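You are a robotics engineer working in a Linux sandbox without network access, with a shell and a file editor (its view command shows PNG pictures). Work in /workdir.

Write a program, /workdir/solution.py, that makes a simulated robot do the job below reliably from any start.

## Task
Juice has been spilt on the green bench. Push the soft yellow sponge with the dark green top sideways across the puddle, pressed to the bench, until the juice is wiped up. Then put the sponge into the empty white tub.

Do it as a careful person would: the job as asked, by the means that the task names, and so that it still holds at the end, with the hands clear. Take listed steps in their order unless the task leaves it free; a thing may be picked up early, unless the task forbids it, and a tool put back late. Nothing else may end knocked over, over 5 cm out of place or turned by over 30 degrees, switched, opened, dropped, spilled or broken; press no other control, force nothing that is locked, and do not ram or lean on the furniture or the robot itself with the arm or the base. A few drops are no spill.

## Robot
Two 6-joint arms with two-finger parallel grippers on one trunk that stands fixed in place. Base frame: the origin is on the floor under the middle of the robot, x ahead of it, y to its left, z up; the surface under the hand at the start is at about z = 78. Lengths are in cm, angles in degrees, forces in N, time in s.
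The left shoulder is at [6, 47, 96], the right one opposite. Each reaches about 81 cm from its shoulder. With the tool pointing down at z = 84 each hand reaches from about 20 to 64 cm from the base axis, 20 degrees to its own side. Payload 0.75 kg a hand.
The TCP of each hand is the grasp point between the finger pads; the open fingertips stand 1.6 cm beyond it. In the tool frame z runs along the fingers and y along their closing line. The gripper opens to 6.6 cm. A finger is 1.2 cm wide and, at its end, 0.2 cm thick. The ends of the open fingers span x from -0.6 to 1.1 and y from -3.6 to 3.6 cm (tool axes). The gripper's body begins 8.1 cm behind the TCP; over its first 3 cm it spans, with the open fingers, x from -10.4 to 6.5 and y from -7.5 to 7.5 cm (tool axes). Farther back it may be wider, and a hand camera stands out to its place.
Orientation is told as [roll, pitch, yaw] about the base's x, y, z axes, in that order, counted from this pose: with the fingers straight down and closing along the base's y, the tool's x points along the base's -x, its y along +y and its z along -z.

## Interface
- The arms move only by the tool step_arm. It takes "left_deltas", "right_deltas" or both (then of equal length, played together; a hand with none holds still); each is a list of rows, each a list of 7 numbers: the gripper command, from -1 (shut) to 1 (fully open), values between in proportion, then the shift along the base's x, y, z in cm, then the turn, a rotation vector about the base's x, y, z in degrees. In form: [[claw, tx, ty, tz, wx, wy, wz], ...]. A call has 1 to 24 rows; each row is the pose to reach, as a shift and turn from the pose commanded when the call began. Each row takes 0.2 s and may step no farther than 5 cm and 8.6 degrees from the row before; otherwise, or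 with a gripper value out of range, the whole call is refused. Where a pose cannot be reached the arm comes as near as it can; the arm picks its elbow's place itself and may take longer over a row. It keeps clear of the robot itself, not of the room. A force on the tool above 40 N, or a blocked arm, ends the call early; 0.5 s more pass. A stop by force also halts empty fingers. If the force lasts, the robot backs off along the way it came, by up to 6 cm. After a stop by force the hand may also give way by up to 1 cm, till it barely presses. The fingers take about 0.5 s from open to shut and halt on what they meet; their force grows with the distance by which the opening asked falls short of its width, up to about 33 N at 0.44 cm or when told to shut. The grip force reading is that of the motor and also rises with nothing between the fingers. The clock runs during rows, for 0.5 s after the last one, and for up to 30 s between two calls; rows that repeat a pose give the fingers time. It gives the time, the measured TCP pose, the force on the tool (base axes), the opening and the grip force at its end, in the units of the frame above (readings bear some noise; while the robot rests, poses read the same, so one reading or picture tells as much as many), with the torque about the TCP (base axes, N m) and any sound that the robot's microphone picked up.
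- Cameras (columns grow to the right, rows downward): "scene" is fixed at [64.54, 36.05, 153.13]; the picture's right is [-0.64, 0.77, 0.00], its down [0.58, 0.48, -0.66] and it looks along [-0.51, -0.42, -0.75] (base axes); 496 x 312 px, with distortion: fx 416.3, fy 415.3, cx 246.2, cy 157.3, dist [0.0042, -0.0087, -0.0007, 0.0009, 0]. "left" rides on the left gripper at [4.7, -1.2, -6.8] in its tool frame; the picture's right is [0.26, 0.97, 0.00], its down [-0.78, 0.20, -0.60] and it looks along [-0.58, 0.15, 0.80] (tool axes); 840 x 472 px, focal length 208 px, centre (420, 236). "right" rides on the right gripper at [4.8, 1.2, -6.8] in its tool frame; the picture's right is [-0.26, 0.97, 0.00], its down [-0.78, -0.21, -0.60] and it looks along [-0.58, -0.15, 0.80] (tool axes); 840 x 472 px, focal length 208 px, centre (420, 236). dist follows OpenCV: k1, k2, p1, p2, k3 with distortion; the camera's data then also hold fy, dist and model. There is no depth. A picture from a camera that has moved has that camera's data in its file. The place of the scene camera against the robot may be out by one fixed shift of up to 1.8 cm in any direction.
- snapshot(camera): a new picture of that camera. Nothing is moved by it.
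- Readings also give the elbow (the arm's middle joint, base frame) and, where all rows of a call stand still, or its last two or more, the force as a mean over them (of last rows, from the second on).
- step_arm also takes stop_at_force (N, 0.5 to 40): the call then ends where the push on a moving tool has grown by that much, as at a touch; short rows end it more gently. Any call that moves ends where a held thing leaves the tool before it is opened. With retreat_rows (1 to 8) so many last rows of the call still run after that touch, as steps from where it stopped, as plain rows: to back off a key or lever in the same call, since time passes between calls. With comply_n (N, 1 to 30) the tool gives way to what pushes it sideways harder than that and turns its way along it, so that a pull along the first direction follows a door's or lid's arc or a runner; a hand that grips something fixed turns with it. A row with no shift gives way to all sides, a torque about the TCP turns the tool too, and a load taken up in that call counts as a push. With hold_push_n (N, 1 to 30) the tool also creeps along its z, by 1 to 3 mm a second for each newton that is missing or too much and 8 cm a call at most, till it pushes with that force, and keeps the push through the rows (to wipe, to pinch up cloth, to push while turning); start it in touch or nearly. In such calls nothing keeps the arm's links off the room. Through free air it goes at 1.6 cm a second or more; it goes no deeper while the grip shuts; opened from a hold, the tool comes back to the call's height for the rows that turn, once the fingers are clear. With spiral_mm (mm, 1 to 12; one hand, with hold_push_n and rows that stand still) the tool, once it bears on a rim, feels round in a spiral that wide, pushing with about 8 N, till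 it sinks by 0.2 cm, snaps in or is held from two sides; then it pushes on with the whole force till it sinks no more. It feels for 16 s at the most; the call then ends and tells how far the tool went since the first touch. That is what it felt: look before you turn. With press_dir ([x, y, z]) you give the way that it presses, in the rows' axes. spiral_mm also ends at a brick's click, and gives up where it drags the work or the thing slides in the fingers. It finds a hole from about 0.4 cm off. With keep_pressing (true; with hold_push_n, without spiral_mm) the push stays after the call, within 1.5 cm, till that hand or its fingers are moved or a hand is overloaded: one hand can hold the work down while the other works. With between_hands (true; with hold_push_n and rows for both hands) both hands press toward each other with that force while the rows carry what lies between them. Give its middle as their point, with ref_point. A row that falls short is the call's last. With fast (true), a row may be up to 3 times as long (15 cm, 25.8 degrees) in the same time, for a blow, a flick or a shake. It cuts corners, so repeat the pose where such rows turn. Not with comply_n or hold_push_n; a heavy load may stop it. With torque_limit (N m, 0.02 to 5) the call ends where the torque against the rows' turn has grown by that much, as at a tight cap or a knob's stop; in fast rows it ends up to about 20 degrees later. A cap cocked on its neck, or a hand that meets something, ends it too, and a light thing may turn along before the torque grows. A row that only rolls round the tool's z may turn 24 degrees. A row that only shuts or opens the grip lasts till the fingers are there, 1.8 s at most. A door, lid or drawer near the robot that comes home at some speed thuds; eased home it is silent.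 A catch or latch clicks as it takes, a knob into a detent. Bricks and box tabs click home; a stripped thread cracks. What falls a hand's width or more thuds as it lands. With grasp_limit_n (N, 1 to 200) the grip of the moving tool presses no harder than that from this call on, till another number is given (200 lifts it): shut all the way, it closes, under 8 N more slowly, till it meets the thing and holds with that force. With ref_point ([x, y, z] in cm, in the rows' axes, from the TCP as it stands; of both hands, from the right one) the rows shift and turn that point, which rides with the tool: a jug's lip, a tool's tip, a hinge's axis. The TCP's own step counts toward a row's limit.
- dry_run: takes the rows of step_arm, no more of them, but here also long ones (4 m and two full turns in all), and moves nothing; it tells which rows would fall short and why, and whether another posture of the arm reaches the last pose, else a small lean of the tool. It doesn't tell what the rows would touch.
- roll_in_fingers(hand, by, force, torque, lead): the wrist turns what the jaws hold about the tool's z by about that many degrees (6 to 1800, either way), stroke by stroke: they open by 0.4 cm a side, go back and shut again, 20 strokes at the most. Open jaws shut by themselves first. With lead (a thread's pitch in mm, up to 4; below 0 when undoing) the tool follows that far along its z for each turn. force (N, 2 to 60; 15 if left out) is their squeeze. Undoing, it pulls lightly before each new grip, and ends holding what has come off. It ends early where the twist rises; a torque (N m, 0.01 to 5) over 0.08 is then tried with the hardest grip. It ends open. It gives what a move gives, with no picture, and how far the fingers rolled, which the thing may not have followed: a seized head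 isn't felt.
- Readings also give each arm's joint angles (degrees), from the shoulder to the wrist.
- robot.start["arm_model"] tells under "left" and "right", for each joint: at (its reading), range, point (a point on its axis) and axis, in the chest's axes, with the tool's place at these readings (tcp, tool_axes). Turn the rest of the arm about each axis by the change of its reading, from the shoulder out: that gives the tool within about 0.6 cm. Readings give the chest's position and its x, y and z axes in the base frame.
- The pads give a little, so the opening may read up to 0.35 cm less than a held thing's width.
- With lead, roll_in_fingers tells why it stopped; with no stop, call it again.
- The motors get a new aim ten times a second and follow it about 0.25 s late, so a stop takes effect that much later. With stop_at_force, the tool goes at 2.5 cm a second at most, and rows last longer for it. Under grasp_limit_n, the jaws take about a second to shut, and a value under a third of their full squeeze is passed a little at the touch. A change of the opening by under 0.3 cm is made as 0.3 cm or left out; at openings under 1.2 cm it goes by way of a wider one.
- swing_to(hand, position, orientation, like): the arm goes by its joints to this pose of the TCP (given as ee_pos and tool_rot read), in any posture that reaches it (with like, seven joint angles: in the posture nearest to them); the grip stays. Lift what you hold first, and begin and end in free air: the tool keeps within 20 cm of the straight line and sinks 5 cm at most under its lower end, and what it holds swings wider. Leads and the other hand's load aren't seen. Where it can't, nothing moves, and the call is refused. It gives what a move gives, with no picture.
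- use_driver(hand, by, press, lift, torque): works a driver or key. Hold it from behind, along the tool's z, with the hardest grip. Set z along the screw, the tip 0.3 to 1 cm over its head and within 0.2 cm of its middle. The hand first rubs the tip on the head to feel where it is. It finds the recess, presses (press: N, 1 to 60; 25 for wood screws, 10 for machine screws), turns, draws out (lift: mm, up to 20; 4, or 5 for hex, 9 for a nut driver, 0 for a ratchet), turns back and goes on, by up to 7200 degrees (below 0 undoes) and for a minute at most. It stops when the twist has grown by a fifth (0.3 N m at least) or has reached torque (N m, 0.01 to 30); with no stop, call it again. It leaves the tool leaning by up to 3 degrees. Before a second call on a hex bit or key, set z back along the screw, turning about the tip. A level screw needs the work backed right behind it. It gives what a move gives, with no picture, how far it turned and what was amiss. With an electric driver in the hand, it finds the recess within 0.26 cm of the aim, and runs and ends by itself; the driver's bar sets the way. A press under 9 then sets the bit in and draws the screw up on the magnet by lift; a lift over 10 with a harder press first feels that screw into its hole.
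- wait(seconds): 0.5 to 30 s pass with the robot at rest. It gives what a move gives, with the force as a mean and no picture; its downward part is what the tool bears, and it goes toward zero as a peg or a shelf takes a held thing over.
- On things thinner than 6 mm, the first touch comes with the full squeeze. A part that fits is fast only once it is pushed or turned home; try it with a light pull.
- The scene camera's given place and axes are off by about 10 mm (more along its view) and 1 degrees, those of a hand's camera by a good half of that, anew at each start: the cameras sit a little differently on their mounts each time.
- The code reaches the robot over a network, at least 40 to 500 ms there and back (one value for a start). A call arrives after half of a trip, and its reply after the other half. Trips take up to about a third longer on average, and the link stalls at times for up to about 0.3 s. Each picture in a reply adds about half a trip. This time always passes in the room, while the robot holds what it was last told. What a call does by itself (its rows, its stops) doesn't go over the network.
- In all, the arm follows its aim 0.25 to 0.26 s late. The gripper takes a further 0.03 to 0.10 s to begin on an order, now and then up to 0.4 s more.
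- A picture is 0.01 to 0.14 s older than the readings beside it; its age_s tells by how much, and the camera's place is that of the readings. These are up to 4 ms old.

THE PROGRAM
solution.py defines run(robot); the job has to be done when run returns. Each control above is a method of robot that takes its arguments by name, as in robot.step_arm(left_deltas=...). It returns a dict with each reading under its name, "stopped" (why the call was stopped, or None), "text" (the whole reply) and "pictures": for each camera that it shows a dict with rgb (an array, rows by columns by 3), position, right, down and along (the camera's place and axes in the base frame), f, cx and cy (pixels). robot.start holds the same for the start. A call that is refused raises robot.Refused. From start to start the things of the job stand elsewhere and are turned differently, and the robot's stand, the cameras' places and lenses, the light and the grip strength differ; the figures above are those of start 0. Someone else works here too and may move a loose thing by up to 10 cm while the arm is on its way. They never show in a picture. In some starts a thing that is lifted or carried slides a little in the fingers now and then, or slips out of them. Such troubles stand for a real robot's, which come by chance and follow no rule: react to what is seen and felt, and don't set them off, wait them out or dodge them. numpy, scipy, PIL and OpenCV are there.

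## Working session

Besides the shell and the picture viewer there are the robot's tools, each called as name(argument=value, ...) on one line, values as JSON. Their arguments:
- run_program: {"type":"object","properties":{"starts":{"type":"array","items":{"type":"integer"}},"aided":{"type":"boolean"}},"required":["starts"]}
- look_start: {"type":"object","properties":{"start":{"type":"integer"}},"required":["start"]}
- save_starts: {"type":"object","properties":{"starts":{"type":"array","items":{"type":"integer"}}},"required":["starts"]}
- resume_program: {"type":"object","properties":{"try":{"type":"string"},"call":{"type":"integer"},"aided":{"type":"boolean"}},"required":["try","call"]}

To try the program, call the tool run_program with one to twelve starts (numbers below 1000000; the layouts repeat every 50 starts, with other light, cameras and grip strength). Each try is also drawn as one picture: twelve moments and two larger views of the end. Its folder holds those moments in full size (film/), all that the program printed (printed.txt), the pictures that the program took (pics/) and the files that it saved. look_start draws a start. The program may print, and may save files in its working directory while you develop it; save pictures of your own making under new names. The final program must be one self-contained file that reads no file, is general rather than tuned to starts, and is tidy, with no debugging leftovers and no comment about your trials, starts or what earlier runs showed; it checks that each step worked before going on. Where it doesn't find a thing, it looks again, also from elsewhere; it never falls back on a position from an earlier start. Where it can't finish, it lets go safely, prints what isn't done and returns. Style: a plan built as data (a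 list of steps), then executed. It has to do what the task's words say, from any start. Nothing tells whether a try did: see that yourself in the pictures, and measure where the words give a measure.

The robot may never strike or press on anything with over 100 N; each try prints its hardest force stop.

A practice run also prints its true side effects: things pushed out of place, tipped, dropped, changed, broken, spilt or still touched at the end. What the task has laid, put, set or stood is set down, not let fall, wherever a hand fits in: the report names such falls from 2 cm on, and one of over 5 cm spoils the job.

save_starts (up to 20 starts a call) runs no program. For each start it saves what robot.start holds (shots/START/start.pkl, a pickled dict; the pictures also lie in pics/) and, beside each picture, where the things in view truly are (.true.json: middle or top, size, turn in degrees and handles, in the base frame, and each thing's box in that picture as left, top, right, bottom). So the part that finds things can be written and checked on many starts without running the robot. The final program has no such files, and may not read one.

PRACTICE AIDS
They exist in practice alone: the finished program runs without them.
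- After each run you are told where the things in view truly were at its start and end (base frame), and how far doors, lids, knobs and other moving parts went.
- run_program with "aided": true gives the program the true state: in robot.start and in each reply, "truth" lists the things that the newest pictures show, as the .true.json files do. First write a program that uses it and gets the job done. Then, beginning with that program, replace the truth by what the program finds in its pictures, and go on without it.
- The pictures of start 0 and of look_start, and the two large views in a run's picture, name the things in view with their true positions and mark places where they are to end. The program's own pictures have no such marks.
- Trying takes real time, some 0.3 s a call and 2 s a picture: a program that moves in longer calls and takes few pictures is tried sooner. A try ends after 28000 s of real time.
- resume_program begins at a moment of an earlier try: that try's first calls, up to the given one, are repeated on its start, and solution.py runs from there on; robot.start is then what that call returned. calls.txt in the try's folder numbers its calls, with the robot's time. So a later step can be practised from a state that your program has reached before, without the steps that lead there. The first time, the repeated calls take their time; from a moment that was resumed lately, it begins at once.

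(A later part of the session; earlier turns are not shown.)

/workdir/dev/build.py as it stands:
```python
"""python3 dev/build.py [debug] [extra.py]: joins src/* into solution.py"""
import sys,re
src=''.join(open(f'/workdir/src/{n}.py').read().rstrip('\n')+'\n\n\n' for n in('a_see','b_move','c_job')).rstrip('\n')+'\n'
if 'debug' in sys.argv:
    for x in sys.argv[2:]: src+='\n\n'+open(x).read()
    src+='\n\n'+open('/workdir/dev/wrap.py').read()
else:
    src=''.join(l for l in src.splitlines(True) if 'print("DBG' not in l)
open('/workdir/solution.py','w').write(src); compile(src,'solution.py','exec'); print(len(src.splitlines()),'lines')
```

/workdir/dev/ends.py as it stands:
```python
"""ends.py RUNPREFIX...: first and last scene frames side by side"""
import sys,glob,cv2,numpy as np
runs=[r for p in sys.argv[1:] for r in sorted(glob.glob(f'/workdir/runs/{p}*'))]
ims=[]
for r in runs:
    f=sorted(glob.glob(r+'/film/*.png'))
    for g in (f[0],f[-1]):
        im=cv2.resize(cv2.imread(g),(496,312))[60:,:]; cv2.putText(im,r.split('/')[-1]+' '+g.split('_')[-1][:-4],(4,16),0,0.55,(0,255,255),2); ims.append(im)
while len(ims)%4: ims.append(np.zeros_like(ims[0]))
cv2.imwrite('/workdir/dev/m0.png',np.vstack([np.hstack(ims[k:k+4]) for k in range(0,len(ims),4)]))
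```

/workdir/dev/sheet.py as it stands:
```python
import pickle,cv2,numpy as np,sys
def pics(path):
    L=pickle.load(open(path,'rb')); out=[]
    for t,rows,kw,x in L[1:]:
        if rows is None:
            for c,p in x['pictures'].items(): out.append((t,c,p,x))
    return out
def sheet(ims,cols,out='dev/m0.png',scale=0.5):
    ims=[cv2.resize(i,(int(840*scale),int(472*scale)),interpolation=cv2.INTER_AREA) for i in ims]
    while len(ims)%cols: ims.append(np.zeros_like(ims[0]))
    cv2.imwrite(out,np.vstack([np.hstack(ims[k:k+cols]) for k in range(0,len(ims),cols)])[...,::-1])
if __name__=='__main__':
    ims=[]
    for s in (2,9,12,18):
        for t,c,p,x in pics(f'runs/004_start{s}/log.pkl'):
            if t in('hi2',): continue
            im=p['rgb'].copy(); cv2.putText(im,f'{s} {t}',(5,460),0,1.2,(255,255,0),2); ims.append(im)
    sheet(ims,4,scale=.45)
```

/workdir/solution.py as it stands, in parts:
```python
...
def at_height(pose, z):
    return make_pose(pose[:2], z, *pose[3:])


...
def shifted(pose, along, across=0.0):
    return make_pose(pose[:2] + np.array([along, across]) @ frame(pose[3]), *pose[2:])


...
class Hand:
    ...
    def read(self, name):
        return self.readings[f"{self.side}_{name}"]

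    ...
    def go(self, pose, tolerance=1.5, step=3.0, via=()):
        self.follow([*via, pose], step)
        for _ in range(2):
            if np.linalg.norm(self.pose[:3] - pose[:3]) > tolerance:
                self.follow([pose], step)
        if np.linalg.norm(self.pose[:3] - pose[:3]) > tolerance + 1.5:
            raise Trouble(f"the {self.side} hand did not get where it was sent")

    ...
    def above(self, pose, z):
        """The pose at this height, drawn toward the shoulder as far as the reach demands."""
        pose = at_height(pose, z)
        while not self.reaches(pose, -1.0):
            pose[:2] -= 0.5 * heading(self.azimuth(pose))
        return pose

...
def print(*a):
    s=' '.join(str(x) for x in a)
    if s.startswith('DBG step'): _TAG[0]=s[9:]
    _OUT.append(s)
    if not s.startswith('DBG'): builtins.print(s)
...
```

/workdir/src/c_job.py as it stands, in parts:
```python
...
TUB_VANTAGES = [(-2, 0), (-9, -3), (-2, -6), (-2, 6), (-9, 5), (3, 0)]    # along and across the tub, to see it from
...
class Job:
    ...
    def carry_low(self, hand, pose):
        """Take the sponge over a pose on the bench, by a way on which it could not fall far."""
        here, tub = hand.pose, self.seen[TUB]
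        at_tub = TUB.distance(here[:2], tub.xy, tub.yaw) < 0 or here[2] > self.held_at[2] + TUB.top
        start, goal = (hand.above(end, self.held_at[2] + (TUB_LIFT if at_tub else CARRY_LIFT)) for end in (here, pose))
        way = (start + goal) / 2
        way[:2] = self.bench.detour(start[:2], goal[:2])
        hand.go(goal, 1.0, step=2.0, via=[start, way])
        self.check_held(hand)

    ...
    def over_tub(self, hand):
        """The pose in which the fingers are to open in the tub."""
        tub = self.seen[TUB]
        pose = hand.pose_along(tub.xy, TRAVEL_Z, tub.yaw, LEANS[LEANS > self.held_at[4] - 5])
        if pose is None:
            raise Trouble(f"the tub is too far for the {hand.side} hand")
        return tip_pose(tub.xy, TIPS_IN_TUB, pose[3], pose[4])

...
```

View /workdir/dev/m0.png

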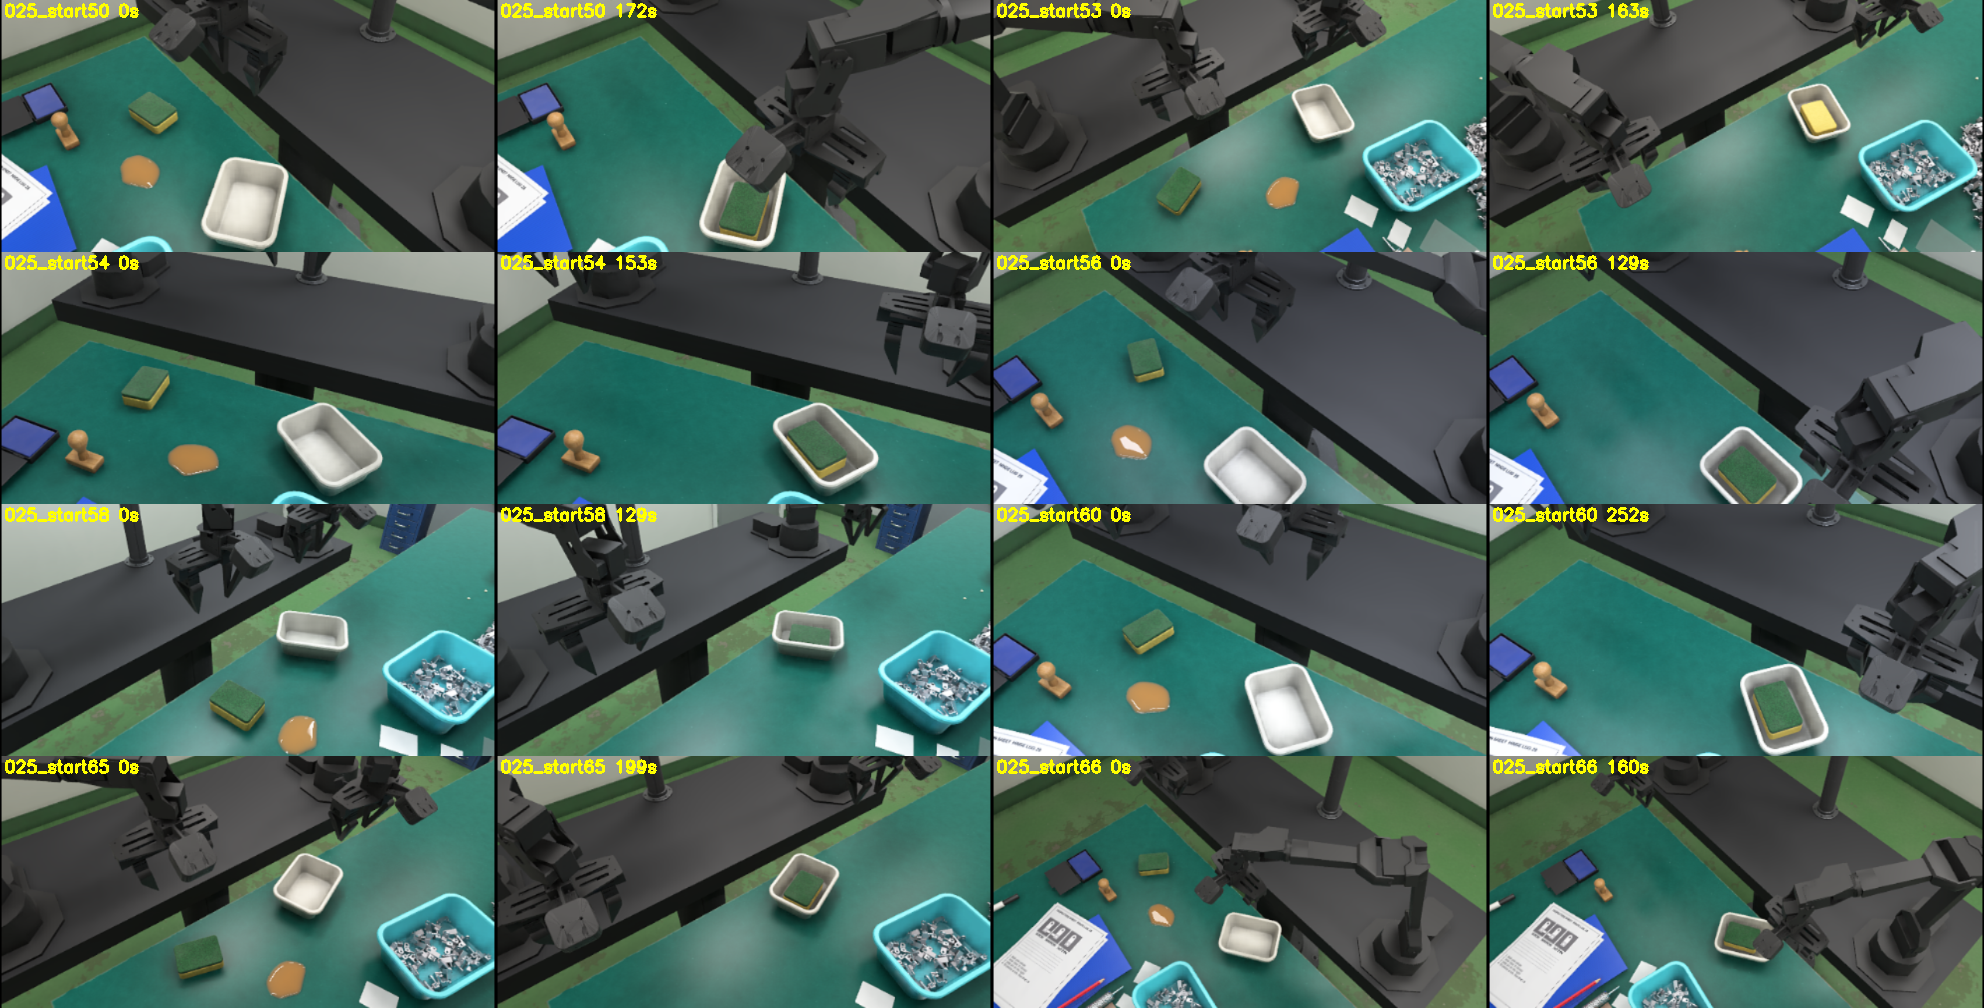

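```bash
cd /workdir && python3 dev/build.py && awk 'length>120{print FILENAME": "FNR": "length}' solution.py; python3 -m pyflakes solution.py 2>&1 | head; python3 - <<'EOF'
import ast,re
s=open('/workdir/solution.py').read(); t=ast.parse(s)
names=set()
for n in ast.walk(t):
    if isinstance(n,(ast.FunctionDef,ast.ClassDef)): names.add(n.name)
    if isinstance(n,ast.Name) and isinstance(n.ctx,ast.Store): names.add(n.id)
    if isinstance(n,ast.Attribute) and isinstance(n.ctx,ast.Store): names.add(n.attr)
    if isinstance(n,ast.alias): names.add(n.asname or n.name)
for x in sorted(names):
    if len(re.findall(r'\b'+re.escape(x)+r'\b',s))<2: print('once:',x)
EOF
grep -n "open(\|DBG\|pickle\|truth" solution.py; grep -n "#" solution.py | grep -v "# ----" | cut -c1-160; sed -n '/def is_past_sponge/,/def carry_low/p;/def put_in_tub/,/def park/p' solution.py
```

```text
1070 lines
python3.13: No module named pyflakes
once: run
15:CELL = 0.5                      # raster over the part of the bench that the arms can work on
18:FINGER_TIP = 1.6                # how far the fingertips stand beyond the TCP
99:    top: float                  # height of the outline over the bench
100:    skirt: float                # how far the outline's colour reaches down the sides
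101:    band: float                 # and how far inward
120:    coverage: float             # share of the outline that was seen
338:    smooth: bool                # evenly lit, as a liquid is and wood is not
339:    whole: bool                 # not cut by the picture's border or a finger
348:JOINTS = [0, 1, 3, 4, 5, 6]     # the readings' third joint is fixed
349:SLACK = np.array([0.15, 0.8, 0.45, 0.3, 0.3, 0.2])   # how far friction keeps each joint behind its aim
351:WRIST_REACH = 58.0              # from the shoulder, with the elbow still bent
355:TRAVEL_Z = BENCH_Z + 12         # the open fingers pass over the things on the bench
357:FIRST_DOUBT, LATER_DOUBT = np.array([4.0, 4.0, 0.6]), np.array([1.5, 1.5, 0.3])   # of a hand's tilt and height
372:        self.drag = np.zeros(6)                 # the side, -1 to 1, on which each joint's slack is taken up
554:# In tool axes: the flanks of the open fingers, the near edge of the gripper's body, and the camera.
575:        self.blur = np.full(self.bare.shape, np.inf)    # how far a tilt of the camera displaces each cell, per radian
644:GRIP_DEPTH = 2.1                # of the fingertips under the sponge's top
647:GRIP_SETBACK = 0.9              # from the sponge's middle toward the end by which the fingers leave it
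648:# One finger's way in: its gap to the sponge's side, its depth, and the roll that keeps the other finger high.
650:SLIDE_OFF = 5.5                 # how far the open fingers slide along the sponge to be past its end
651:SLIDE_STAGES = [(SLIDE_OFF, 0.0), (SLIDE_OFF + 1.8, 0.3), (0.0, 0.0)]   # the last brings back what was dragged along
653:TIPS_IN_TUB = 2.7               # the height at which the open fingers keep clear of the tub's rim
654:TUB_VANTAGES = [(-2, 0), (-9, -3), (-2, -6), (-2, 6), (-9, 5), (3, 0)]    # along and across the tub, to see it from
656:RUN_OUT = 4.8                   # of a stroke beyond the juice
657:DROPS = 0.6                     # cm² of juice that count as wiped up
674:        self.seen = {}          # the latest sighting of each shape
675:        self.site = None        # where the puddle lay
676:        self.juice = None       # outline points of the juice as last seen
677:        self.held_at = None     # the hand's pose when it took the sponge off the bench
678:        self.stowed = False     # whether the sponge was last seen in the tub
683:    # looking
783:    # taking and leaving the sponge
897:    # wiping
931:    # putting away
1007:    hands: tuple                # sides or roles
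1008:    again_from: str = None      # the step to go back to if this one fails, if not itself
1009:    needed: object = None       # a test of whether there is anything to do
    def is_past_sponge(self, hand):
        view, here = hand.view(), hand.pose
        between = (np.abs((GRID - here[:2]) @ frame(here[3]).T) < [0.75, 2.0]).all(-1)
        return view.area(view.green, SPONGE.top, between) < 1.5

    def let_go(self, hand):
        """The sponge clings to fingers that rise beside it, so they first leave it lengthwise."""
        hand.set_opening(FULL_OPENING)
        start = hand.pose
        for back, raised in SLIDE_STAGES if start[2] < HOVER_Z - 1.5 else ():
            hand.glide(at_height(shifted(start, -back), start[2] + raised))
            if self.is_past_sponge(hand):
                break
        hand.lift(max(start[2], HOVER_Z + 1), step=0.8)

    def carry_low(self, hand, pose):
    def put_in_tub(self, hand):
        """Hold the sponge over the tub until that is seen to stand still, then lower it in."""
        clear = self.held_at[2] + TUB_LIFT
        hand.lift(clear)
        vantage = 0
        for _ in range(12):
            pose, (along, outward) = at_height(self.over_tub(hand), clear), TUB_VANTAGES[vantage % len(TUB_VANTAGES)]
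            pose = shifted(pose, along - 0.12 * pose[4], outward * np.sign(hand.shoulder[1]))
            hand.go(hand.above(pose, clear), 1.0, step=2.0)
            self.check_held(hand)
            before, view = self.seen[TUB], hand.view()
            seen = view.outline(TUB) or view.outline(TUB, (before.xy, before.yaw))
            if not seen:
                vantage += 1
                continue
            self.note(TUB, seen)
            if seen.agrees(before, 0.8, 6):
                break
            if not seen.agrees(before, 3, 20):
                vantage = 0
        else:
            raise Trouble("the tub was not seen to stand still")
        pose = self.over_tub(hand)
        hand.go(at_height(pose, clear - 0.5), 0.5, step=1.0)
        hand.go(pose, 0.4, step=0.8)
        self.note(SPONGE, Sighting(SPONGE, pose[:2], pose[3], 0.0, hand.tilt, hand.rise))
        self.let_go(hand)

    def park(self, hand):
```

```bash
cd /workdir && python3 - <<'EOF'
p='/workdir/src/c_job.py'; s=open(p).read()
s=s.replace("hand.go(goal, 1.0, step=2.0, via=[start, way])","hand.go(goal, 1.0, step=2.0, via=[start, hand.above(way, way[2])])")
old='''            pose, (along, outward) = at_height(self.over_tub(hand), clear), TUB_VANTAGES[vantage % len(TUB_VANTAGES)]
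            pose = shifted(pose, along - 0.12 * pose[4], outward * np.sign(hand.shoulder[1]))
'''
new='''            along, across = TUB_VANTAGES[vantage % len(TUB_VANTAGES)]
            pose = self.over_tub(hand)
            pose = shifted(pose, along - 0.12 * pose[4], across * np.sign(hand.shoulder[1]))
'''
assert old in s; s=s.replace(old,new)
open(p,'w').write(s)
EOF
python3 dev/build.py debug && timeout 500 python3 dev/fake.py 13 | tail -2; python3 dev/build.py && awk 'length>120' solution.py; cp solution.py dev/keep/v4_clean.py; cp -r src dev/keep/src_v4; md5sum solution.py
```

```text
1116 lines
13 96.4 [ 34.87  19.28 -69.  ] [ 34.3  19.5 -69. ]

1071 lines
ce092dd87f293cbabab8c87199248510  solution.py
```

run_program(starts=[30,31,32,33,34,35,36,37,38,39])

```text
start 30: the program ran to its end; ended at 129 s after 95 calls; force stops 0; side effects: none; picture: runs/026_start30/film.png
truly, at the start (base frame, cm): sponge middle [42.5, -31.3, 79.6]; spare tub middle [34.5, 25.6, 80.7], turned -136.0 degrees; hinge lug middle [54.2, 19.3, 79.8], turned 56.0 degrees; hinge lug middle [54.4, 18.1, 78.6], turned 59.0 degrees; hinge lug middle [54.2, 21.0, 79.4], turned -39.0 degrees; hinge lug middle [55.8, 20.7, 79.2], turned 178.0 degrees; hinge lug middle [54.8, 25.5, 79.2], turned 116.0 degrees; hinge lug middle [55.7, 22.9, 79.2], turned 125.0 degrees; hinge lug middle [57.9, 18.1, 79.2], turned -18.0 degrees; hinge lug middle [59.0, 17.7, 79.5], turned 93.0 degrees; hinge lug middle [55.8, 26.1, 80.1], turned -62.0 degrees; hinge lug middle [58.1, 22.4, 80.3], turned -43.0 degrees; hinge lug middle [58.4, 21.5, 79.4], turned 1.0 degrees; hinge lug middle [54.7, 27.3, 78.6], turned -112.0 degrees; hinge lug middle [59.0, 18.1, 79.8], turned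 178.0 degrees; white paper scrap middle [59.5, 9.5, 78.1], its own corners [[63.5, 8.6, 78.0], [61.4, 13.1, 78.0], [55.5, 10.4, 78.0], [57.6, 5.9, 78.0]], 100% lying open
truly, at the end (base frame, cm): sponge middle [34.5, 26.0, 80.0]; spare tub middle [34.5, 25.6, 80.7], turned -136.0 degrees; hinge lug middle [54.2, 30.0, 79.7], turned 165.0 degrees; hinge lug middle [54.7, 27.3, 78.6], turned -112.0 degrees; hinge lug middle [54.8, 25.5, 79.2], turned 116.0 degrees; hinge lug middle [55.8, 26.1, 80.1], turned -62.0 degrees; hinge lug middle [56.0, 29.5, 80.0], turned 118.0 degrees; hinge lug middle [55.6, 31.7, 79.9], turned -76.0 degrees; hinge lug middle [56.0, 34.8, 78.9], turned -92.0 degrees; hinge lug middle [54.2, 21.0, 79.4], turned -39.0 degrees; hinge lug middle [54.2, 19.3, 79.8], turned 56.0 degrees; rubber stamp middle [54.0, -20.0, 81.9], turned -90.0 degrees; ink pad middle [54.6, -34.0, 78.9], turned 90.0 degrees; hinge lug middle [56.5, 28.0, 78.6], turned 100.0 degrees; hinge lug middle [56.4, 30.0, 79.2], turned -140.0 degrees; hinge lug middle [55.7, 22.9, 79.2], turned 125.0 degrees
truly, parts that move: ink pad lid turns from 0 (shut) to 180 (open) degrees: 180 at the start, 180 to 180 on the way, 180 at the end
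The juice is wiped up and the sponge is in the tub.

start 31: the program ran to its end; ended at 165 s after 116 calls; force stops 0; side effects: none; picture: runs/026_start31/film.png
truly, at the start (base frame, cm): sponge middle [27.6, -10.9, 79.6]; spare tub middle [34.0, 30.5, 80.7], turned 12.0 degrees; rubber stamp middle [54.0, -15.0, 81.9], turned -90.0 degrees; hinge lug middle [58.1, 27.5, 80.3], turned -43.0 degrees; ink pad middle [54.6, -29.0, 78.9], turned 90.0 degrees; hinge lug middle [57.9, 23.1, 79.2], turned -18.0 degrees; hinge lug middle [58.4, 26.6, 79.4], turned 1.0 degrees; turquoise parts tub middle [59.7, 30.8, 81.7], turned 82.0 degrees; hinge lug middle [59.0, 22.7, 79.5], turned 93.0 degrees; hinge lug middle [59.0, 23.2, 79.8], turned 178.0 degrees; hinge lug middle [59.6, 24.8, 79.8], turned 20.0 degrees; hinge lug middle [58.9, 27.6, 78.6], turned 169.0 degrees; hinge lug middle [58.8, 29.7, 79.6], turned -165.0 degrees; hinge lug middle [58.4, 30.8, 79.2], turned -86.0 degrees; hinge lug middle [59.4, 30.1, 79.2], turned -164.0 degrees; hinge lug middle [59.0, 35.8, 79.8], turned -39.0 degrees
truly, at the end (base frame, cm): sponge middle [34.6, 31.1, 80.0]; spare tub middle [34.0, 30.5, 80.7], turned 12.0 degrees; ink pad middle [54.6, -29.0, 78.9], turned 90.0 degrees; turquoise parts tub middle [59.7, 30.8, 81.7], turned 82.0 degrees; hinge lug middle [58.8, 29.7, 79.6], turned -165.0 degrees; hinge lug middle [58.9, 27.6, 78.6], turned 169.0 degrees; hinge lug middle [59.4, 30.1, 79.2], turned -164.0 degrees; hinge lug middle [59.6, 24.8, 79.8], turned 20.0 degrees; rubber stamp middle [54.0, -15.0, 81.9], turned -90.0 degrees; hinge lug middle [59.0, 22.7, 79.5], turned 93.0 degrees; hinge lug middle [59.0, 23.2, 79.8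], turned 178.0 degrees; hinge lug middle [62.2, 32.6, 79.3], turned -129.0 degrees; hinge lug middle [62.1, 31.7, 78.6], turned -129.0 degrees; hinge lug middle [63.1, 30.1, 79.3], turned -24.0 degrees; hinge lug middle [60.5, 22.3, 79.7], turned 99.0 degrees; hinge lug middle [62.2, 23.5, 78.5], turned 28.0 degrees
truly, parts that move: ink pad lid turns from 0 (shut) to 180 (open) degrees: 180 at the start, 180 to 180 on the way, 180 at the end
Could not take the sponge: the sponge slipped out of the right hand.
The juice is wiped up and the sponge is in the tub.

start 32: the program ran to its end; ended at 130 s after 101 calls; force stops 0; side effects: none; picture: runs/026_start32/film.png
truly, at the start (base frame, cm): sponge middle [37.0, -24.9, 79.6]; spare tub middle [30.2, 4.6, 80.7], turned 75.0 degrees; rubber stamp middle [54.0, -25.0, 81.9], turned -90.0 degrees; white paper scrap middle [59.5, 4.5, 78.1], its own corners [[63.5, 3.6, 78.0], [61.4, 8.2, 78.0], [55.5, 5.4, 78.0], [57.6, 0.9, 78.0]], 100% lying open; hinge lug middle [58.1, 17.5, 80.3], turned -43.0 degrees; hinge lug middle [58.4, 16.6, 79.4], turned 1.0 degrees; hinge lug middle [59.0, 13.2, 79.8], turned 178.0 degrees; hinge lug middle [59.7, 14.8, 79.8], turned 20.0 degrees; hinge lug middle [58.9, 17.6, 78.6], turned 169.0 degrees; turquoise parts tub middle [59.7, 20.8, 81.7], turned 82.0 degrees; hinge lug middle [62.2, 13.5, 78.5], turned 28.0 degrees; hinge lug middle [58.8, 19.7, 79.6], turned -165.0 degrees
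truly, at the end (base frame, cm): sponge middle [29.3, 5.5, 80.0]; spare tub middle [29.8, 5.8, 80.7], turned 71.0 degrees; rubber stamp middle [54.0, -25.0, 81.9], turned -90.0 degrees; hinge lug middle [56.0, 29.8, 78.9], turned -92.0 degrees; ink pad middle [54.6, -39.0, 78.9], turned 90.0 degrees; turquoise parts tub middle [59.7, 20.8, 81.7], turned 82.0 degrees; hinge lug middle [60.5, 29.2, 79.8], turned -125.0 degrees; hinge lug middle [59.4, 20.1, 79.2], turned -164.0 degrees; hinge lug middle [58.8, 19.7, 79.6], turned -165.0 degrees; hinge lug middle [60.7, 27.4, 79.7], turned 171.0 degrees; hinge lug middle [58.9, 17.6, 78.6], turned 169.0 degrees; hinge lug middle [62.4, 24.9, 79.8], turned -13.0 degrees; hinge lug middle [62.2, 22.6, 79.3], turned -129.0 degrees; ink pad lid middle [62.0, -39.0, 79.5], turned to 180.0 degrees (shut 0.0, open 180.0); hinge lug middle [59.7, 14.8, 79.8], turned 20.0 degrees; hinge lug middle [62.1, 21.7, 78.6], turned -129.0 degrees
truly, parts that move: ink pad lid turns from 0 (shut) to 180 (open) degrees: 180 at the start, 180 to 180 on the way, 180 at the end
The juice is wiped up and the sponge is in the tub.

start 33: the program ran to its end; ended at 124 s after 100 calls; force stops 0; side effects: none; picture: runs/026_start33/film.png
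truly, at the start (base frame, cm): sponge middle [41.7, -20.6, 79.6]; spare tub middle [29.2, 9.2, 80.7], turned -5.0 degrees; hinge lug middle [54.2, 21.0, 79.4], turned -39.0 degrees; white paper scrap middle [59.5, 9.5, 78.1], its own corners [[63.5, 8.6, 78.0], [61.4, 13.1, 78.0], [55.5, 10.4, 78.0], [57.6, 5.9, 78.0]], 100% lying open; hinge lug middle [55.7, 22.9, 79.2], turned 125.0 degrees; hinge lug middle [54.8, 25.5, 79.2], turned 116.0 degrees; hinge lug middle [59.0, 18.1, 79.8], turned 178.0 degrees; hinge lug middle [58.4, 21.5, 79.4], turned 1.0 degrees; hinge lug middle [58.1, 22.4, 80.3], turned -43.0 degrees; rubber stamp middle [54.0, -20.0, 81.9], turned -90.0 degrees; hinge lug middle [59.7, 19.7, 79.8], turned 20.0 degrees; hinge lug middle [54.7, 27.3, 78.6], turned -112.0 degrees; hinge lug middle [56.8, 25.2, 78.5], turned -178.0 degrees; hinge lug middle [58.9, 22.6, 78.6], turned 169.0 degrees; hinge lug middle [62.2, 18.5, 78.5], turned 28.0 degrees; turquoise parts tub middle [59.7, 25.8, 81.7], turned 82.0 degrees
truly, at the end (base frame, cm): sponge middle [30.1, 9.8, 80.0]; spare tub middle [29.1, 9.5, 80.7], turned -5.0 degrees; hinge lug middle [54.2, 30.0, 79.7], turned 165.0 degrees; hinge lug middle [54.7, 27.3, 78.6], turned -112.0 degrees; hinge lug middle [54.8, 25.5, 79.2], turned 116.0 degrees; rubber stamp middle [54.0, -20.0, 81.9], turned -90.0 degrees; hinge lug middle [56.0, 29.5, 80.0], turned 118.0 degrees; hinge lug middle [56.0, 34.8, 78.9], turned -92.0 degrees; hinge lug middle [55.6, 31.7, 79.9], turned -76.0 degrees; ink pad middle [54.6, -34.0, 78.9], turned 90.0 degrees; hinge lug middle [54.2, 21.0, 79.4], turned -39.0 degrees; hinge lug middle [56.5, 28.0, 78.6], turned 100.0 degrees; hinge lug middle [56.4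, 30.0, 79.2], turned -140.0 degrees; hinge lug middle [55.7, 22.9, 79.2], turned 125.0 degrees; hinge lug middle [56.8, 25.2, 78.5], turned -178.0 degrees; hinge lug middle [59.1, 30.8, 79.8], turned -39.0 degrees
truly, parts that move: ink pad lid turns from 0 (shut) to 180 (open) degrees: 180 at the start, 180 to 180 on the way, 180 at the end
The juice is wiped up and the sponge is in the tub.

start 34: the program ran to its end; ended at 133 s after 107 calls; force stops 0; side effects: none; picture: runs/026_start34/film.png
truly, at the start (base frame, cm): sponge middle [31.0, -20.5, 79.6]; spare tub middle [29.7, 17.0, 80.7], turned -6.0 degrees; rubber stamp middle [54.0, -15.0, 81.9], turned -90.0 degrees; hinge lug middle [54.2, 24.3, 79.8], turned 56.0 degrees; hinge lug middle [54.2, 26.0, 79.4], turned -39.0 degrees; hinge lug middle [55.8, 25.7, 79.2], turned 178.0 degrees; white paper scrap middle [59.5, 14.5, 78.1], its own corners [[63.5, 13.6, 78.0], [61.4, 18.1, 78.0], [55.5, 15.4, 78.0], [57.6, 10.9, 78.0]], 100% lying open; hinge lug middle [55.7, 27.9, 79.2], turned 125.0 degrees; hinge lug middle [54.8, 30.5, 79.2], turned 116.0 degrees; ink pad middle [54.6, -29.0, 78.9], turned 90.0 degrees; hinge lug middle [55.8, 31.1, 80.1], turned -62.0 degrees; hinge lug middle [58.4, 26.5, 79.4], turned 1.0 degrees; hinge lug middle [58.1, 27.4, 80.3], turned -43.0 degrees; hinge lug middle [59.7, 24.7, 79.8], turned 20.0 degrees
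truly, at the end (base frame, cm): sponge middle [30.3, 17.1, 80.0]; spare tub middle [29.7, 17.0, 80.7], turned -6.0 degrees; hinge lug middle [54.8, 30.5, 79.2], turned 116.0 degrees; hinge lug middle [54.7, 32.3, 78.6], turned -112.0 degrees; hinge lug middle [54.2, 24.3, 79.8], turned 56.0 degrees; hinge lug middle [55.8, 31.1, 80.1], turned -62.0 degrees; hinge lug middle [54.2, 26.0, 79.4], turned -39.0 degrees; hinge lug middle [54.2, 35.0, 79.7], turned 165.0 degrees; hinge lug middle [56.0, 34.5, 80.0], turned 118.0 degrees; hinge lug middle [55.7, 27.9, 79.2], turned 125.0 degrees; ink pad middle [54.6, -29.0, 78.9], turned 90.0 degrees; hinge lug middle [55.6, 36.7, 79.9], turned -76.0 degrees; hinge lug middle [56.5, 33.0, 78.6], turned 100.0 degrees; hinge lug middle [56.0, 39.8, 78.9], turned -92.0 degrees; hinge lug middle [56.8, 30.2, 78.5], turned -178.0 degrees; hinge lug middle [55.8, 25.7, 79.2], turned 178.0 degrees
truly, parts that move: ink pad lid turns from 0 (shut) to 180 (open) degrees: 180 at the start, 180 to 180 on the way, 180 at the end
The juice is wiped up and the sponge is in the tub.

start 35: the program ran to its end; ended at 136 s after 99 calls; force stops 0; side effects: none; picture: runs/026_start35/film.png
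truly, at the start (base frame, cm): sponge middle [41.9, -17.9, 79.6]; spare tub middle [35.7, 26.3, 80.7], turned -105.0 degrees; rubber stamp middle [59.0, -15.0, 81.9], turned -90.0 degrees; ink pad middle [59.6, -29.0, 78.9], turned 90.0 degrees; ink pad lid middle [67.0, -29.0, 79.5], turned to 180.0 degrees (shut 0.0, open 180.0)
truly, at the end (base frame, cm): sponge middle [35.4, 25.4, 80.0]; spare tub middle [35.7, 26.3, 80.7], turned -105.0 degrees; ink pad middle [59.6, -29.0, 78.9], turned 90.0 degrees; turquoise parts tub middle [64.7, 30.8, 81.7], turned 82.0 degrees; rubber stamp middle [58.9, -15.1, 81.9], turned -87.0 degrees; hinge lug middle [64.7, 24.7, 79.8], turned 20.0 degrees; hinge lug middle [64.0, 23.1, 79.8], turned 178.0 degrees; hinge lug middle [65.6, 22.3, 79.7], turned 99.0 degrees; hinge lug middle [67.2, 23.5, 78.5], turned 28.0 degrees; ink pad lid middle [67.0, -29.0, 79.5], turned to 180.0 degrees (shut 0.0, open 180.0); hinge lug middle [68.8, 27.2, 79.4], turned -37.0 degrees; hinge lug middle [68.7, 27.5, 79.8], turned -173.0 degrees; hinge lug middle [68.1, 25.2, 79.4], turned 167.0 degrees; white paper scrap middle [64.5, 14.5, 78.1], its own corners [[68.5, 13.6, 78.0], [66.4, 18.1, 78.0], [60.5, 15.4, 78.0], [62.6, 10.9, 78.0]], 100% lying open; hinge lug middle [68.3, 23.0, 79.4], turned 173.0 degrees; hinge lug middle [68.1, 21.8, 78.6], turned 111.0 degrees
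truly, parts that move: ink pad lid turns from 0 (shut) to 180 (open) degrees: 180 at the start, 180 to 180 on the way, 180 at the end
The juice is wiped up and the sponge is in the tub.

start 36: the program ran to its end; ended at 121 s after 97 calls; force stops 0; side effects: none; picture: runs/026_start36/film.png
truly, at the start (base frame, cm): sponge middle [30.7, -28.1, 79.6]; spare tub middle [34.5, 10.7, 80.7], turned 60.0 degrees; rubber stamp middle [54.0, -25.0, 81.9], turned -90.0 degrees; hinge lug middle [58.1, 17.4, 80.3], turned -43.0 degrees; hinge lug middle [59.0, 13.1, 79.8], turned 178.0 degrees; white paper scrap middle [59.5, 4.5, 78.1], its own corners [[63.5, 3.6, 78.0], [61.4, 8.1, 78.0], [55.5, 5.4, 78.0], [57.6, 0.9, 78.0]], 100% lying open; hinge lug middle [59.7, 14.7, 79.8], turned 20.0 degrees; hinge lug middle [58.9, 17.6, 78.6], turned 169.0 degrees; turquoise parts tub middle [59.7, 20.8, 81.7], turned 82.0 degrees; hinge lug middle [58.8, 19.7, 79.6], turned -165.0 degrees; hinge lug middle [59.4, 20.1, 79.2], turned -164.0 degrees
truly, at the end (base frame, cm): sponge middle [34.5, 10.5, 80.0]; spare tub middle [34.9, 10.8, 80.7], turned 62.0 degrees; rubber stamp middle [54.0, -25.0, 81.9], turned -90.0 degrees; hinge lug middle [56.0, 24.5, 80.0], turned 118.0 degrees; hinge lug middle [56.5, 23.0, 78.6], turned 100.0 degrees; hinge lug middle [58.6, 28.5, 78.5], turned -130.0 degrees; ink pad middle [54.6, -39.0, 78.9], turned 90.0 degrees; hinge lug middle [59.1, 25.8, 79.8], turned -39.0 degrees; turquoise parts tub middle [59.7, 20.8, 81.7], turned 82.0 degrees; hinge lug middle [58.4, 20.8, 79.2], turned -86.0 degrees; hinge lug middle [60.0, 24.4, 79.4], turned -65.0 degrees; hinge lug middle [60.1, 26.3, 79.2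], turned -72.0 degrees; hinge lug middle [60.6, 29.2, 79.8], turned -125.0 degrees; hinge lug middle [60.7, 27.4, 79.7], turned 171.0 degrees; hinge lug middle [59.4, 20.1, 79.2], turned -164.0 degrees; hinge lug middle [62.5, 24.9, 79.8], turned -13.0 degrees
truly, parts that move: ink pad lid turns from 0 (shut) to 180 (open) degrees: 180 at the start, 180 to 180 on the way, 180 at the end
The juice is wiped up and the sponge is in the tub.

start 37: the program ran to its end; ended at 162 s after 99 calls; force stops 0; side effects: none; picture: runs/026_start37/film.png
truly, at the start (base frame, cm): sponge middle [33.3, -21.1, 79.6]; spare tub middle [34.3, 17.6, 80.7], turned 81.0 degrees; rubber stamp middle [59.0, -20.0, 81.9], turned -90.0 degrees; ink pad middle [59.6, -34.0, 78.9], turned 90.0 degrees; ink pad lid middle [67.0, -34.0, 79.5], turned to 180.0 degrees (shut 0.0, open 180.0)
truly, at the end (base frame, cm): sponge middle [34.0, 16.8, 80.0]; spare tub middle [34.3, 17.6, 80.7], turned 81.0 degrees; rubber stamp middle [59.0, -20.0, 81.9], turned -90.0 degrees; ink pad middle [59.6, -34.0, 78.9], turned 90.0 degrees; turquoise parts tub middle [64.7, 25.8, 81.7], turned 82.0 degrees; hinge lug middle [65.5, 34.2, 79.8], turned -125.0 degrees; hinge lug middle [68.1, 25.1, 79.3], turned -24.0 degrees; ink pad lid middle [67.0, -34.0, 79.5], turned to 180.0 degrees (shut 0.0, open 180.0); hinge lug middle [65.5, 17.3, 79.7], turned 99.0 degrees; hinge lug middle [64.7, 49.7, 79.3], turned 98.0 degrees; hinge lug middle [68.0, 45.9, 79.2], turned 4.0 degrees; hinge lug middle [65.8, 46.8, 79.0], turned 142.0 degrees; hinge lug middle [67.4, 43.9, 78.8], turned -140.0 degrees; hinge lug middle [68.1, 16.9, 78.6], turned 111.0 degrees;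 hinge lug middle [68.4, 47.5, 80.4], turned 72.0 degrees; hinge lug middle [65.6, 50.1, 78.2], turned 151.0 degrees
truly, parts that move: ink pad lid turns from 0 (shut) to 180 (open) degrees: 180 at the start, 180 to 180 on the way, 180 at the end
The juice is wiped up and the sponge is in the tub.

start 38: the program ran to its end; ended at 147 s after 99 calls; force stops 0; side effects: none; picture: runs/026_start38/film.png
truly, at the start (base frame, cm): sponge middle [36.0, -18.6, 79.6]; spare tub middle [32.3, 26.1, 80.7], turned -3.0 degrees; rubber stamp middle [54.0, -15.0, 81.9], turned -90.0 degrees; ink pad middle [54.6, -29.0, 78.9], turned 90.0 degrees; ink pad lid middle [62.0, -29.0, 79.5], turned to 180.0 degrees (shut 0.0, open 180.0); hinge lug middle [59.0, 22.7, 79.5], turned 93.0 degrees; white paper scrap middle [59.5, 14.5, 78.1], its own corners [[63.5, 13.6, 78.0], [61.4, 18.2, 78.0], [55.5, 15.4, 78.0], [57.6, 10.9, 78.0]], 100% lying open; hinge lug middle [58.1, 27.5, 80.3], turned -43.0 degrees; hinge lug middle [58.4, 26.6, 79.4], turned 1.0 degrees; hinge lug middle [59.0, 23.2, 79.8], turned 178.0 degrees; hinge lug middle [59.6, 24.8, 79.8], turned 20.0 degrees; turquoise parts tub middle [59.7, 30.8, 81.7], turned 82.0 degrees; hinge lug middle [60.5, 22.3, 79.7], turned 99.0 degrees; hinge lug middle [58.8, 29.7, 79.6], turned -165.0 degrees; hinge lug middle [59.4, 30.1, 79.2], turned -164.0 degrees; hinge lug middle [62.2, 23.5, 78.5], turned 28.0 degrees
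truly, at the end (base frame, cm): sponge middle [32.4, 26.3, 80.0]; spare tub middle [32.3, 26.1, 80.7], turned -3.0 degrees; ink pad middle [54.6, -29.0, 78.9], turned 90.0 degrees; turquoise parts tub middle [59.7, 30.8, 81.7], turned 82.0 degrees; rubber stamp middle [54.0, -15.0, 81.9], turned -90.0 degrees; hinge lug middle [59.0, 22.7, 79.5], turned 93.0 degrees; hinge lug middle [59.0, 23.2, 79.8], turned 178.0 degrees; hinge lug middle [60.5, 22.3, 79.7], turned 99.0 degrees; hinge lug middle [60.5, 39.2, 79.8], turned -125.0 degrees; hinge lug middle [62.2, 23.5, 78.5], turned 28.0 degrees; ink pad lid middle [62.0, -29.0, 79.5], turned to 180.0 degrees (shut 0.0, open 180.0); hinge lug middle [63.3, 23.1, 79.4], turned 173.0 degrees; white paper scrap middle [59.5, 14.5, 78.1], its own corners [[63.5, 13.6, 78.0], [61.4, 18.2, 78.0], [55.5, 15.4, 78.0], [57.6, 10.9, 78.0]], 100% lying open; hinge lug middle [63.1, 21.9, 78.6], turned 111.0 degrees; hinge lug middle [63.0, 50.8, 79.2], turned 4.0 degrees; hinge lug middle [62.4, 48.9, 78.8], turned -140.0 degrees
truly, parts that move: ink pad lid turns from 0 (shut) to 180 (open) degrees: 180 at the start, 180 to 180 on the way, 180 at the end
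The juice is wiped up and the sponge is in the tub.

start 39: the program ran to its end; ended at 140 s after 99 calls; force stops 0; side effects: none; picture: runs/026_start39/film.png
truly, at the start (base frame, cm): sponge middle [40.6, -14.7, 79.6]; spare tub middle [36.7, 27.3, 80.7], turned 157.0 degrees; rubber stamp middle [54.0, -20.0, 81.9], turned -90.0 degrees; hinge lug middle [54.8, 25.5, 79.2], turned 116.0 degrees; hinge lug middle [55.7, 22.9, 79.2], turned 125.0 degrees; hinge lug middle [54.7, 27.3, 78.6], turned -112.0 degrees; hinge lug middle [59.0, 17.7, 79.5], turned 93.0 degrees; hinge lug middle [58.1, 22.4, 80.3], turned -43.0 degrees; hinge lug middle [58.4, 21.5, 79.4], turned 1.0 degrees; hinge lug middle [59.0, 18.1, 79.8], turned 178.0 degrees; hinge lug middle [56.8, 25.2, 78.5], turned -178.0 degrees; hinge lug middle [54.2, 30.0, 79.7], turned 165.0 degrees; hinge lug middle [56.0, 29.5, 80.0], turned 118.0 degrees; hinge lug middle [59.7, 19.7, 79.8], turned 20.0 degrees; hinge lug middle [56.5, 28.0, 78.6], turned 100.0 degrees; turquoise parts tub middle [59.7, 25.8, 81.7], turned 82.0 degrees
truly, at the end (base frame, cm): sponge middle [37.9, 27.2, 80.0]; spare tub middle [36.7, 27.4, 80.7], turned 157.0 degrees; hinge lug middle [54.2, 30.0, 79.7], turned 165.0 degrees; hinge lug middle [54.7, 27.3, 78.6], turned -112.0 degrees; hinge lug middle [54.8, 25.5, 79.2], turned 116.0 degrees; hinge lug middle [56.0, 29.5, 80.0], turned 118.0 degrees; hinge lug middle [55.6, 31.7, 79.9], turned -76.0 degrees; hinge lug middle [56.0, 34.8, 78.9], turned -92.0 degrees; hinge lug middle [56.5, 28.0, 78.6], turned 100.0 degrees; hinge lug middle [56.4, 30.0, 79.2], turned -140.0 degrees; ink pad middle [54.6, -34.0, 78.9], turned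 90.0 degrees; rubber stamp middle [54.0, -20.0, 81.9], turned -90.0 degrees; hinge lug middle [56.8, 25.2, 78.5], turned -178.0 degrees; hinge lug middle [55.7, 22.9, 79.2], turned 125.0 degrees; hinge lug middle [59.1, 30.8, 79.8], turned -39.0 degrees; turquoise parts tub middle [59.7, 25.8, 81.7], turned 82.0 degrees
truly, parts that move: ink pad lid turns from 0 (shut) to 180 (open) degrees: 180 at the start, 180 to 180 on the way, 180 at the end
The juice is wiped up and the sponge is in the tub.
```

```bash
cd /workdir && python3 dev/ends.py 026_; cat runs/026_start31/printed.txt; ls runs/026_start31/pics | head -60 | tr '\n' ' '; cat dev/rp.py
```

```text
Could not take the sponge: the sponge slipped out of the right hand.
The juice is wiped up and the sponge is in the tub.
000_left.json 000_left.png 000_right.json 000_right.png 000_scene.json 000_scene.png 001_right.json 001_right.png 003_right.json 003_right.png 006_left.json 006_left.png 008_left.json 008_left.png 012_right.json 012_right.png 014_right.json 014_right.png 015_right.json 015_right.png 017_right.json 017_right.png 020_right.json 020_right.png 024_right.json 024_right.png 032_right.json 032_right.png 044_right.json 044_right.png 046_right.json 046_right.png 055_right.json 055_right.png 060_left.json 060_left.png 062_right.json 062_right.png 066_left.json 066_left.png 069_left.json 069_left.png 072_left.json 072_left.png 080_left.json 080_left.png 091_right.json 091_right.png 095_right.json 095_right.png 096_left.json 096_left.png 100_left.json 100_left.png 101_left.json 101_left.png 103_left.json 103_left.png 106_left.json 106_left.png # rp.py cols scale run name name...
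import sys,cv2,glob; sys.path.insert(0,'/workdir/dev')
from sheet import sheet
ims=[]
for a in sys.argv[3:]:
    run,ns=a.split(':')
    for n in ns.split(','):
        f=glob.glob(f'/workdir/runs/{run}/film/{int(n[1:]):02d}_*' if n[0]=='f' else f'/workdir/runs/{run}/pics/{int(n):03d}_*.png')[0]
        im=cv2.imread(f)[...,::-1].copy(); cv2.putText(im,f'{run} {n}',(5,im.shape[0]-10),0,0.9,(255,255,0),2); ims.append(im)
sheet(ims,int(sys.argv[1]),scale=float(sys.argv[2]))
```

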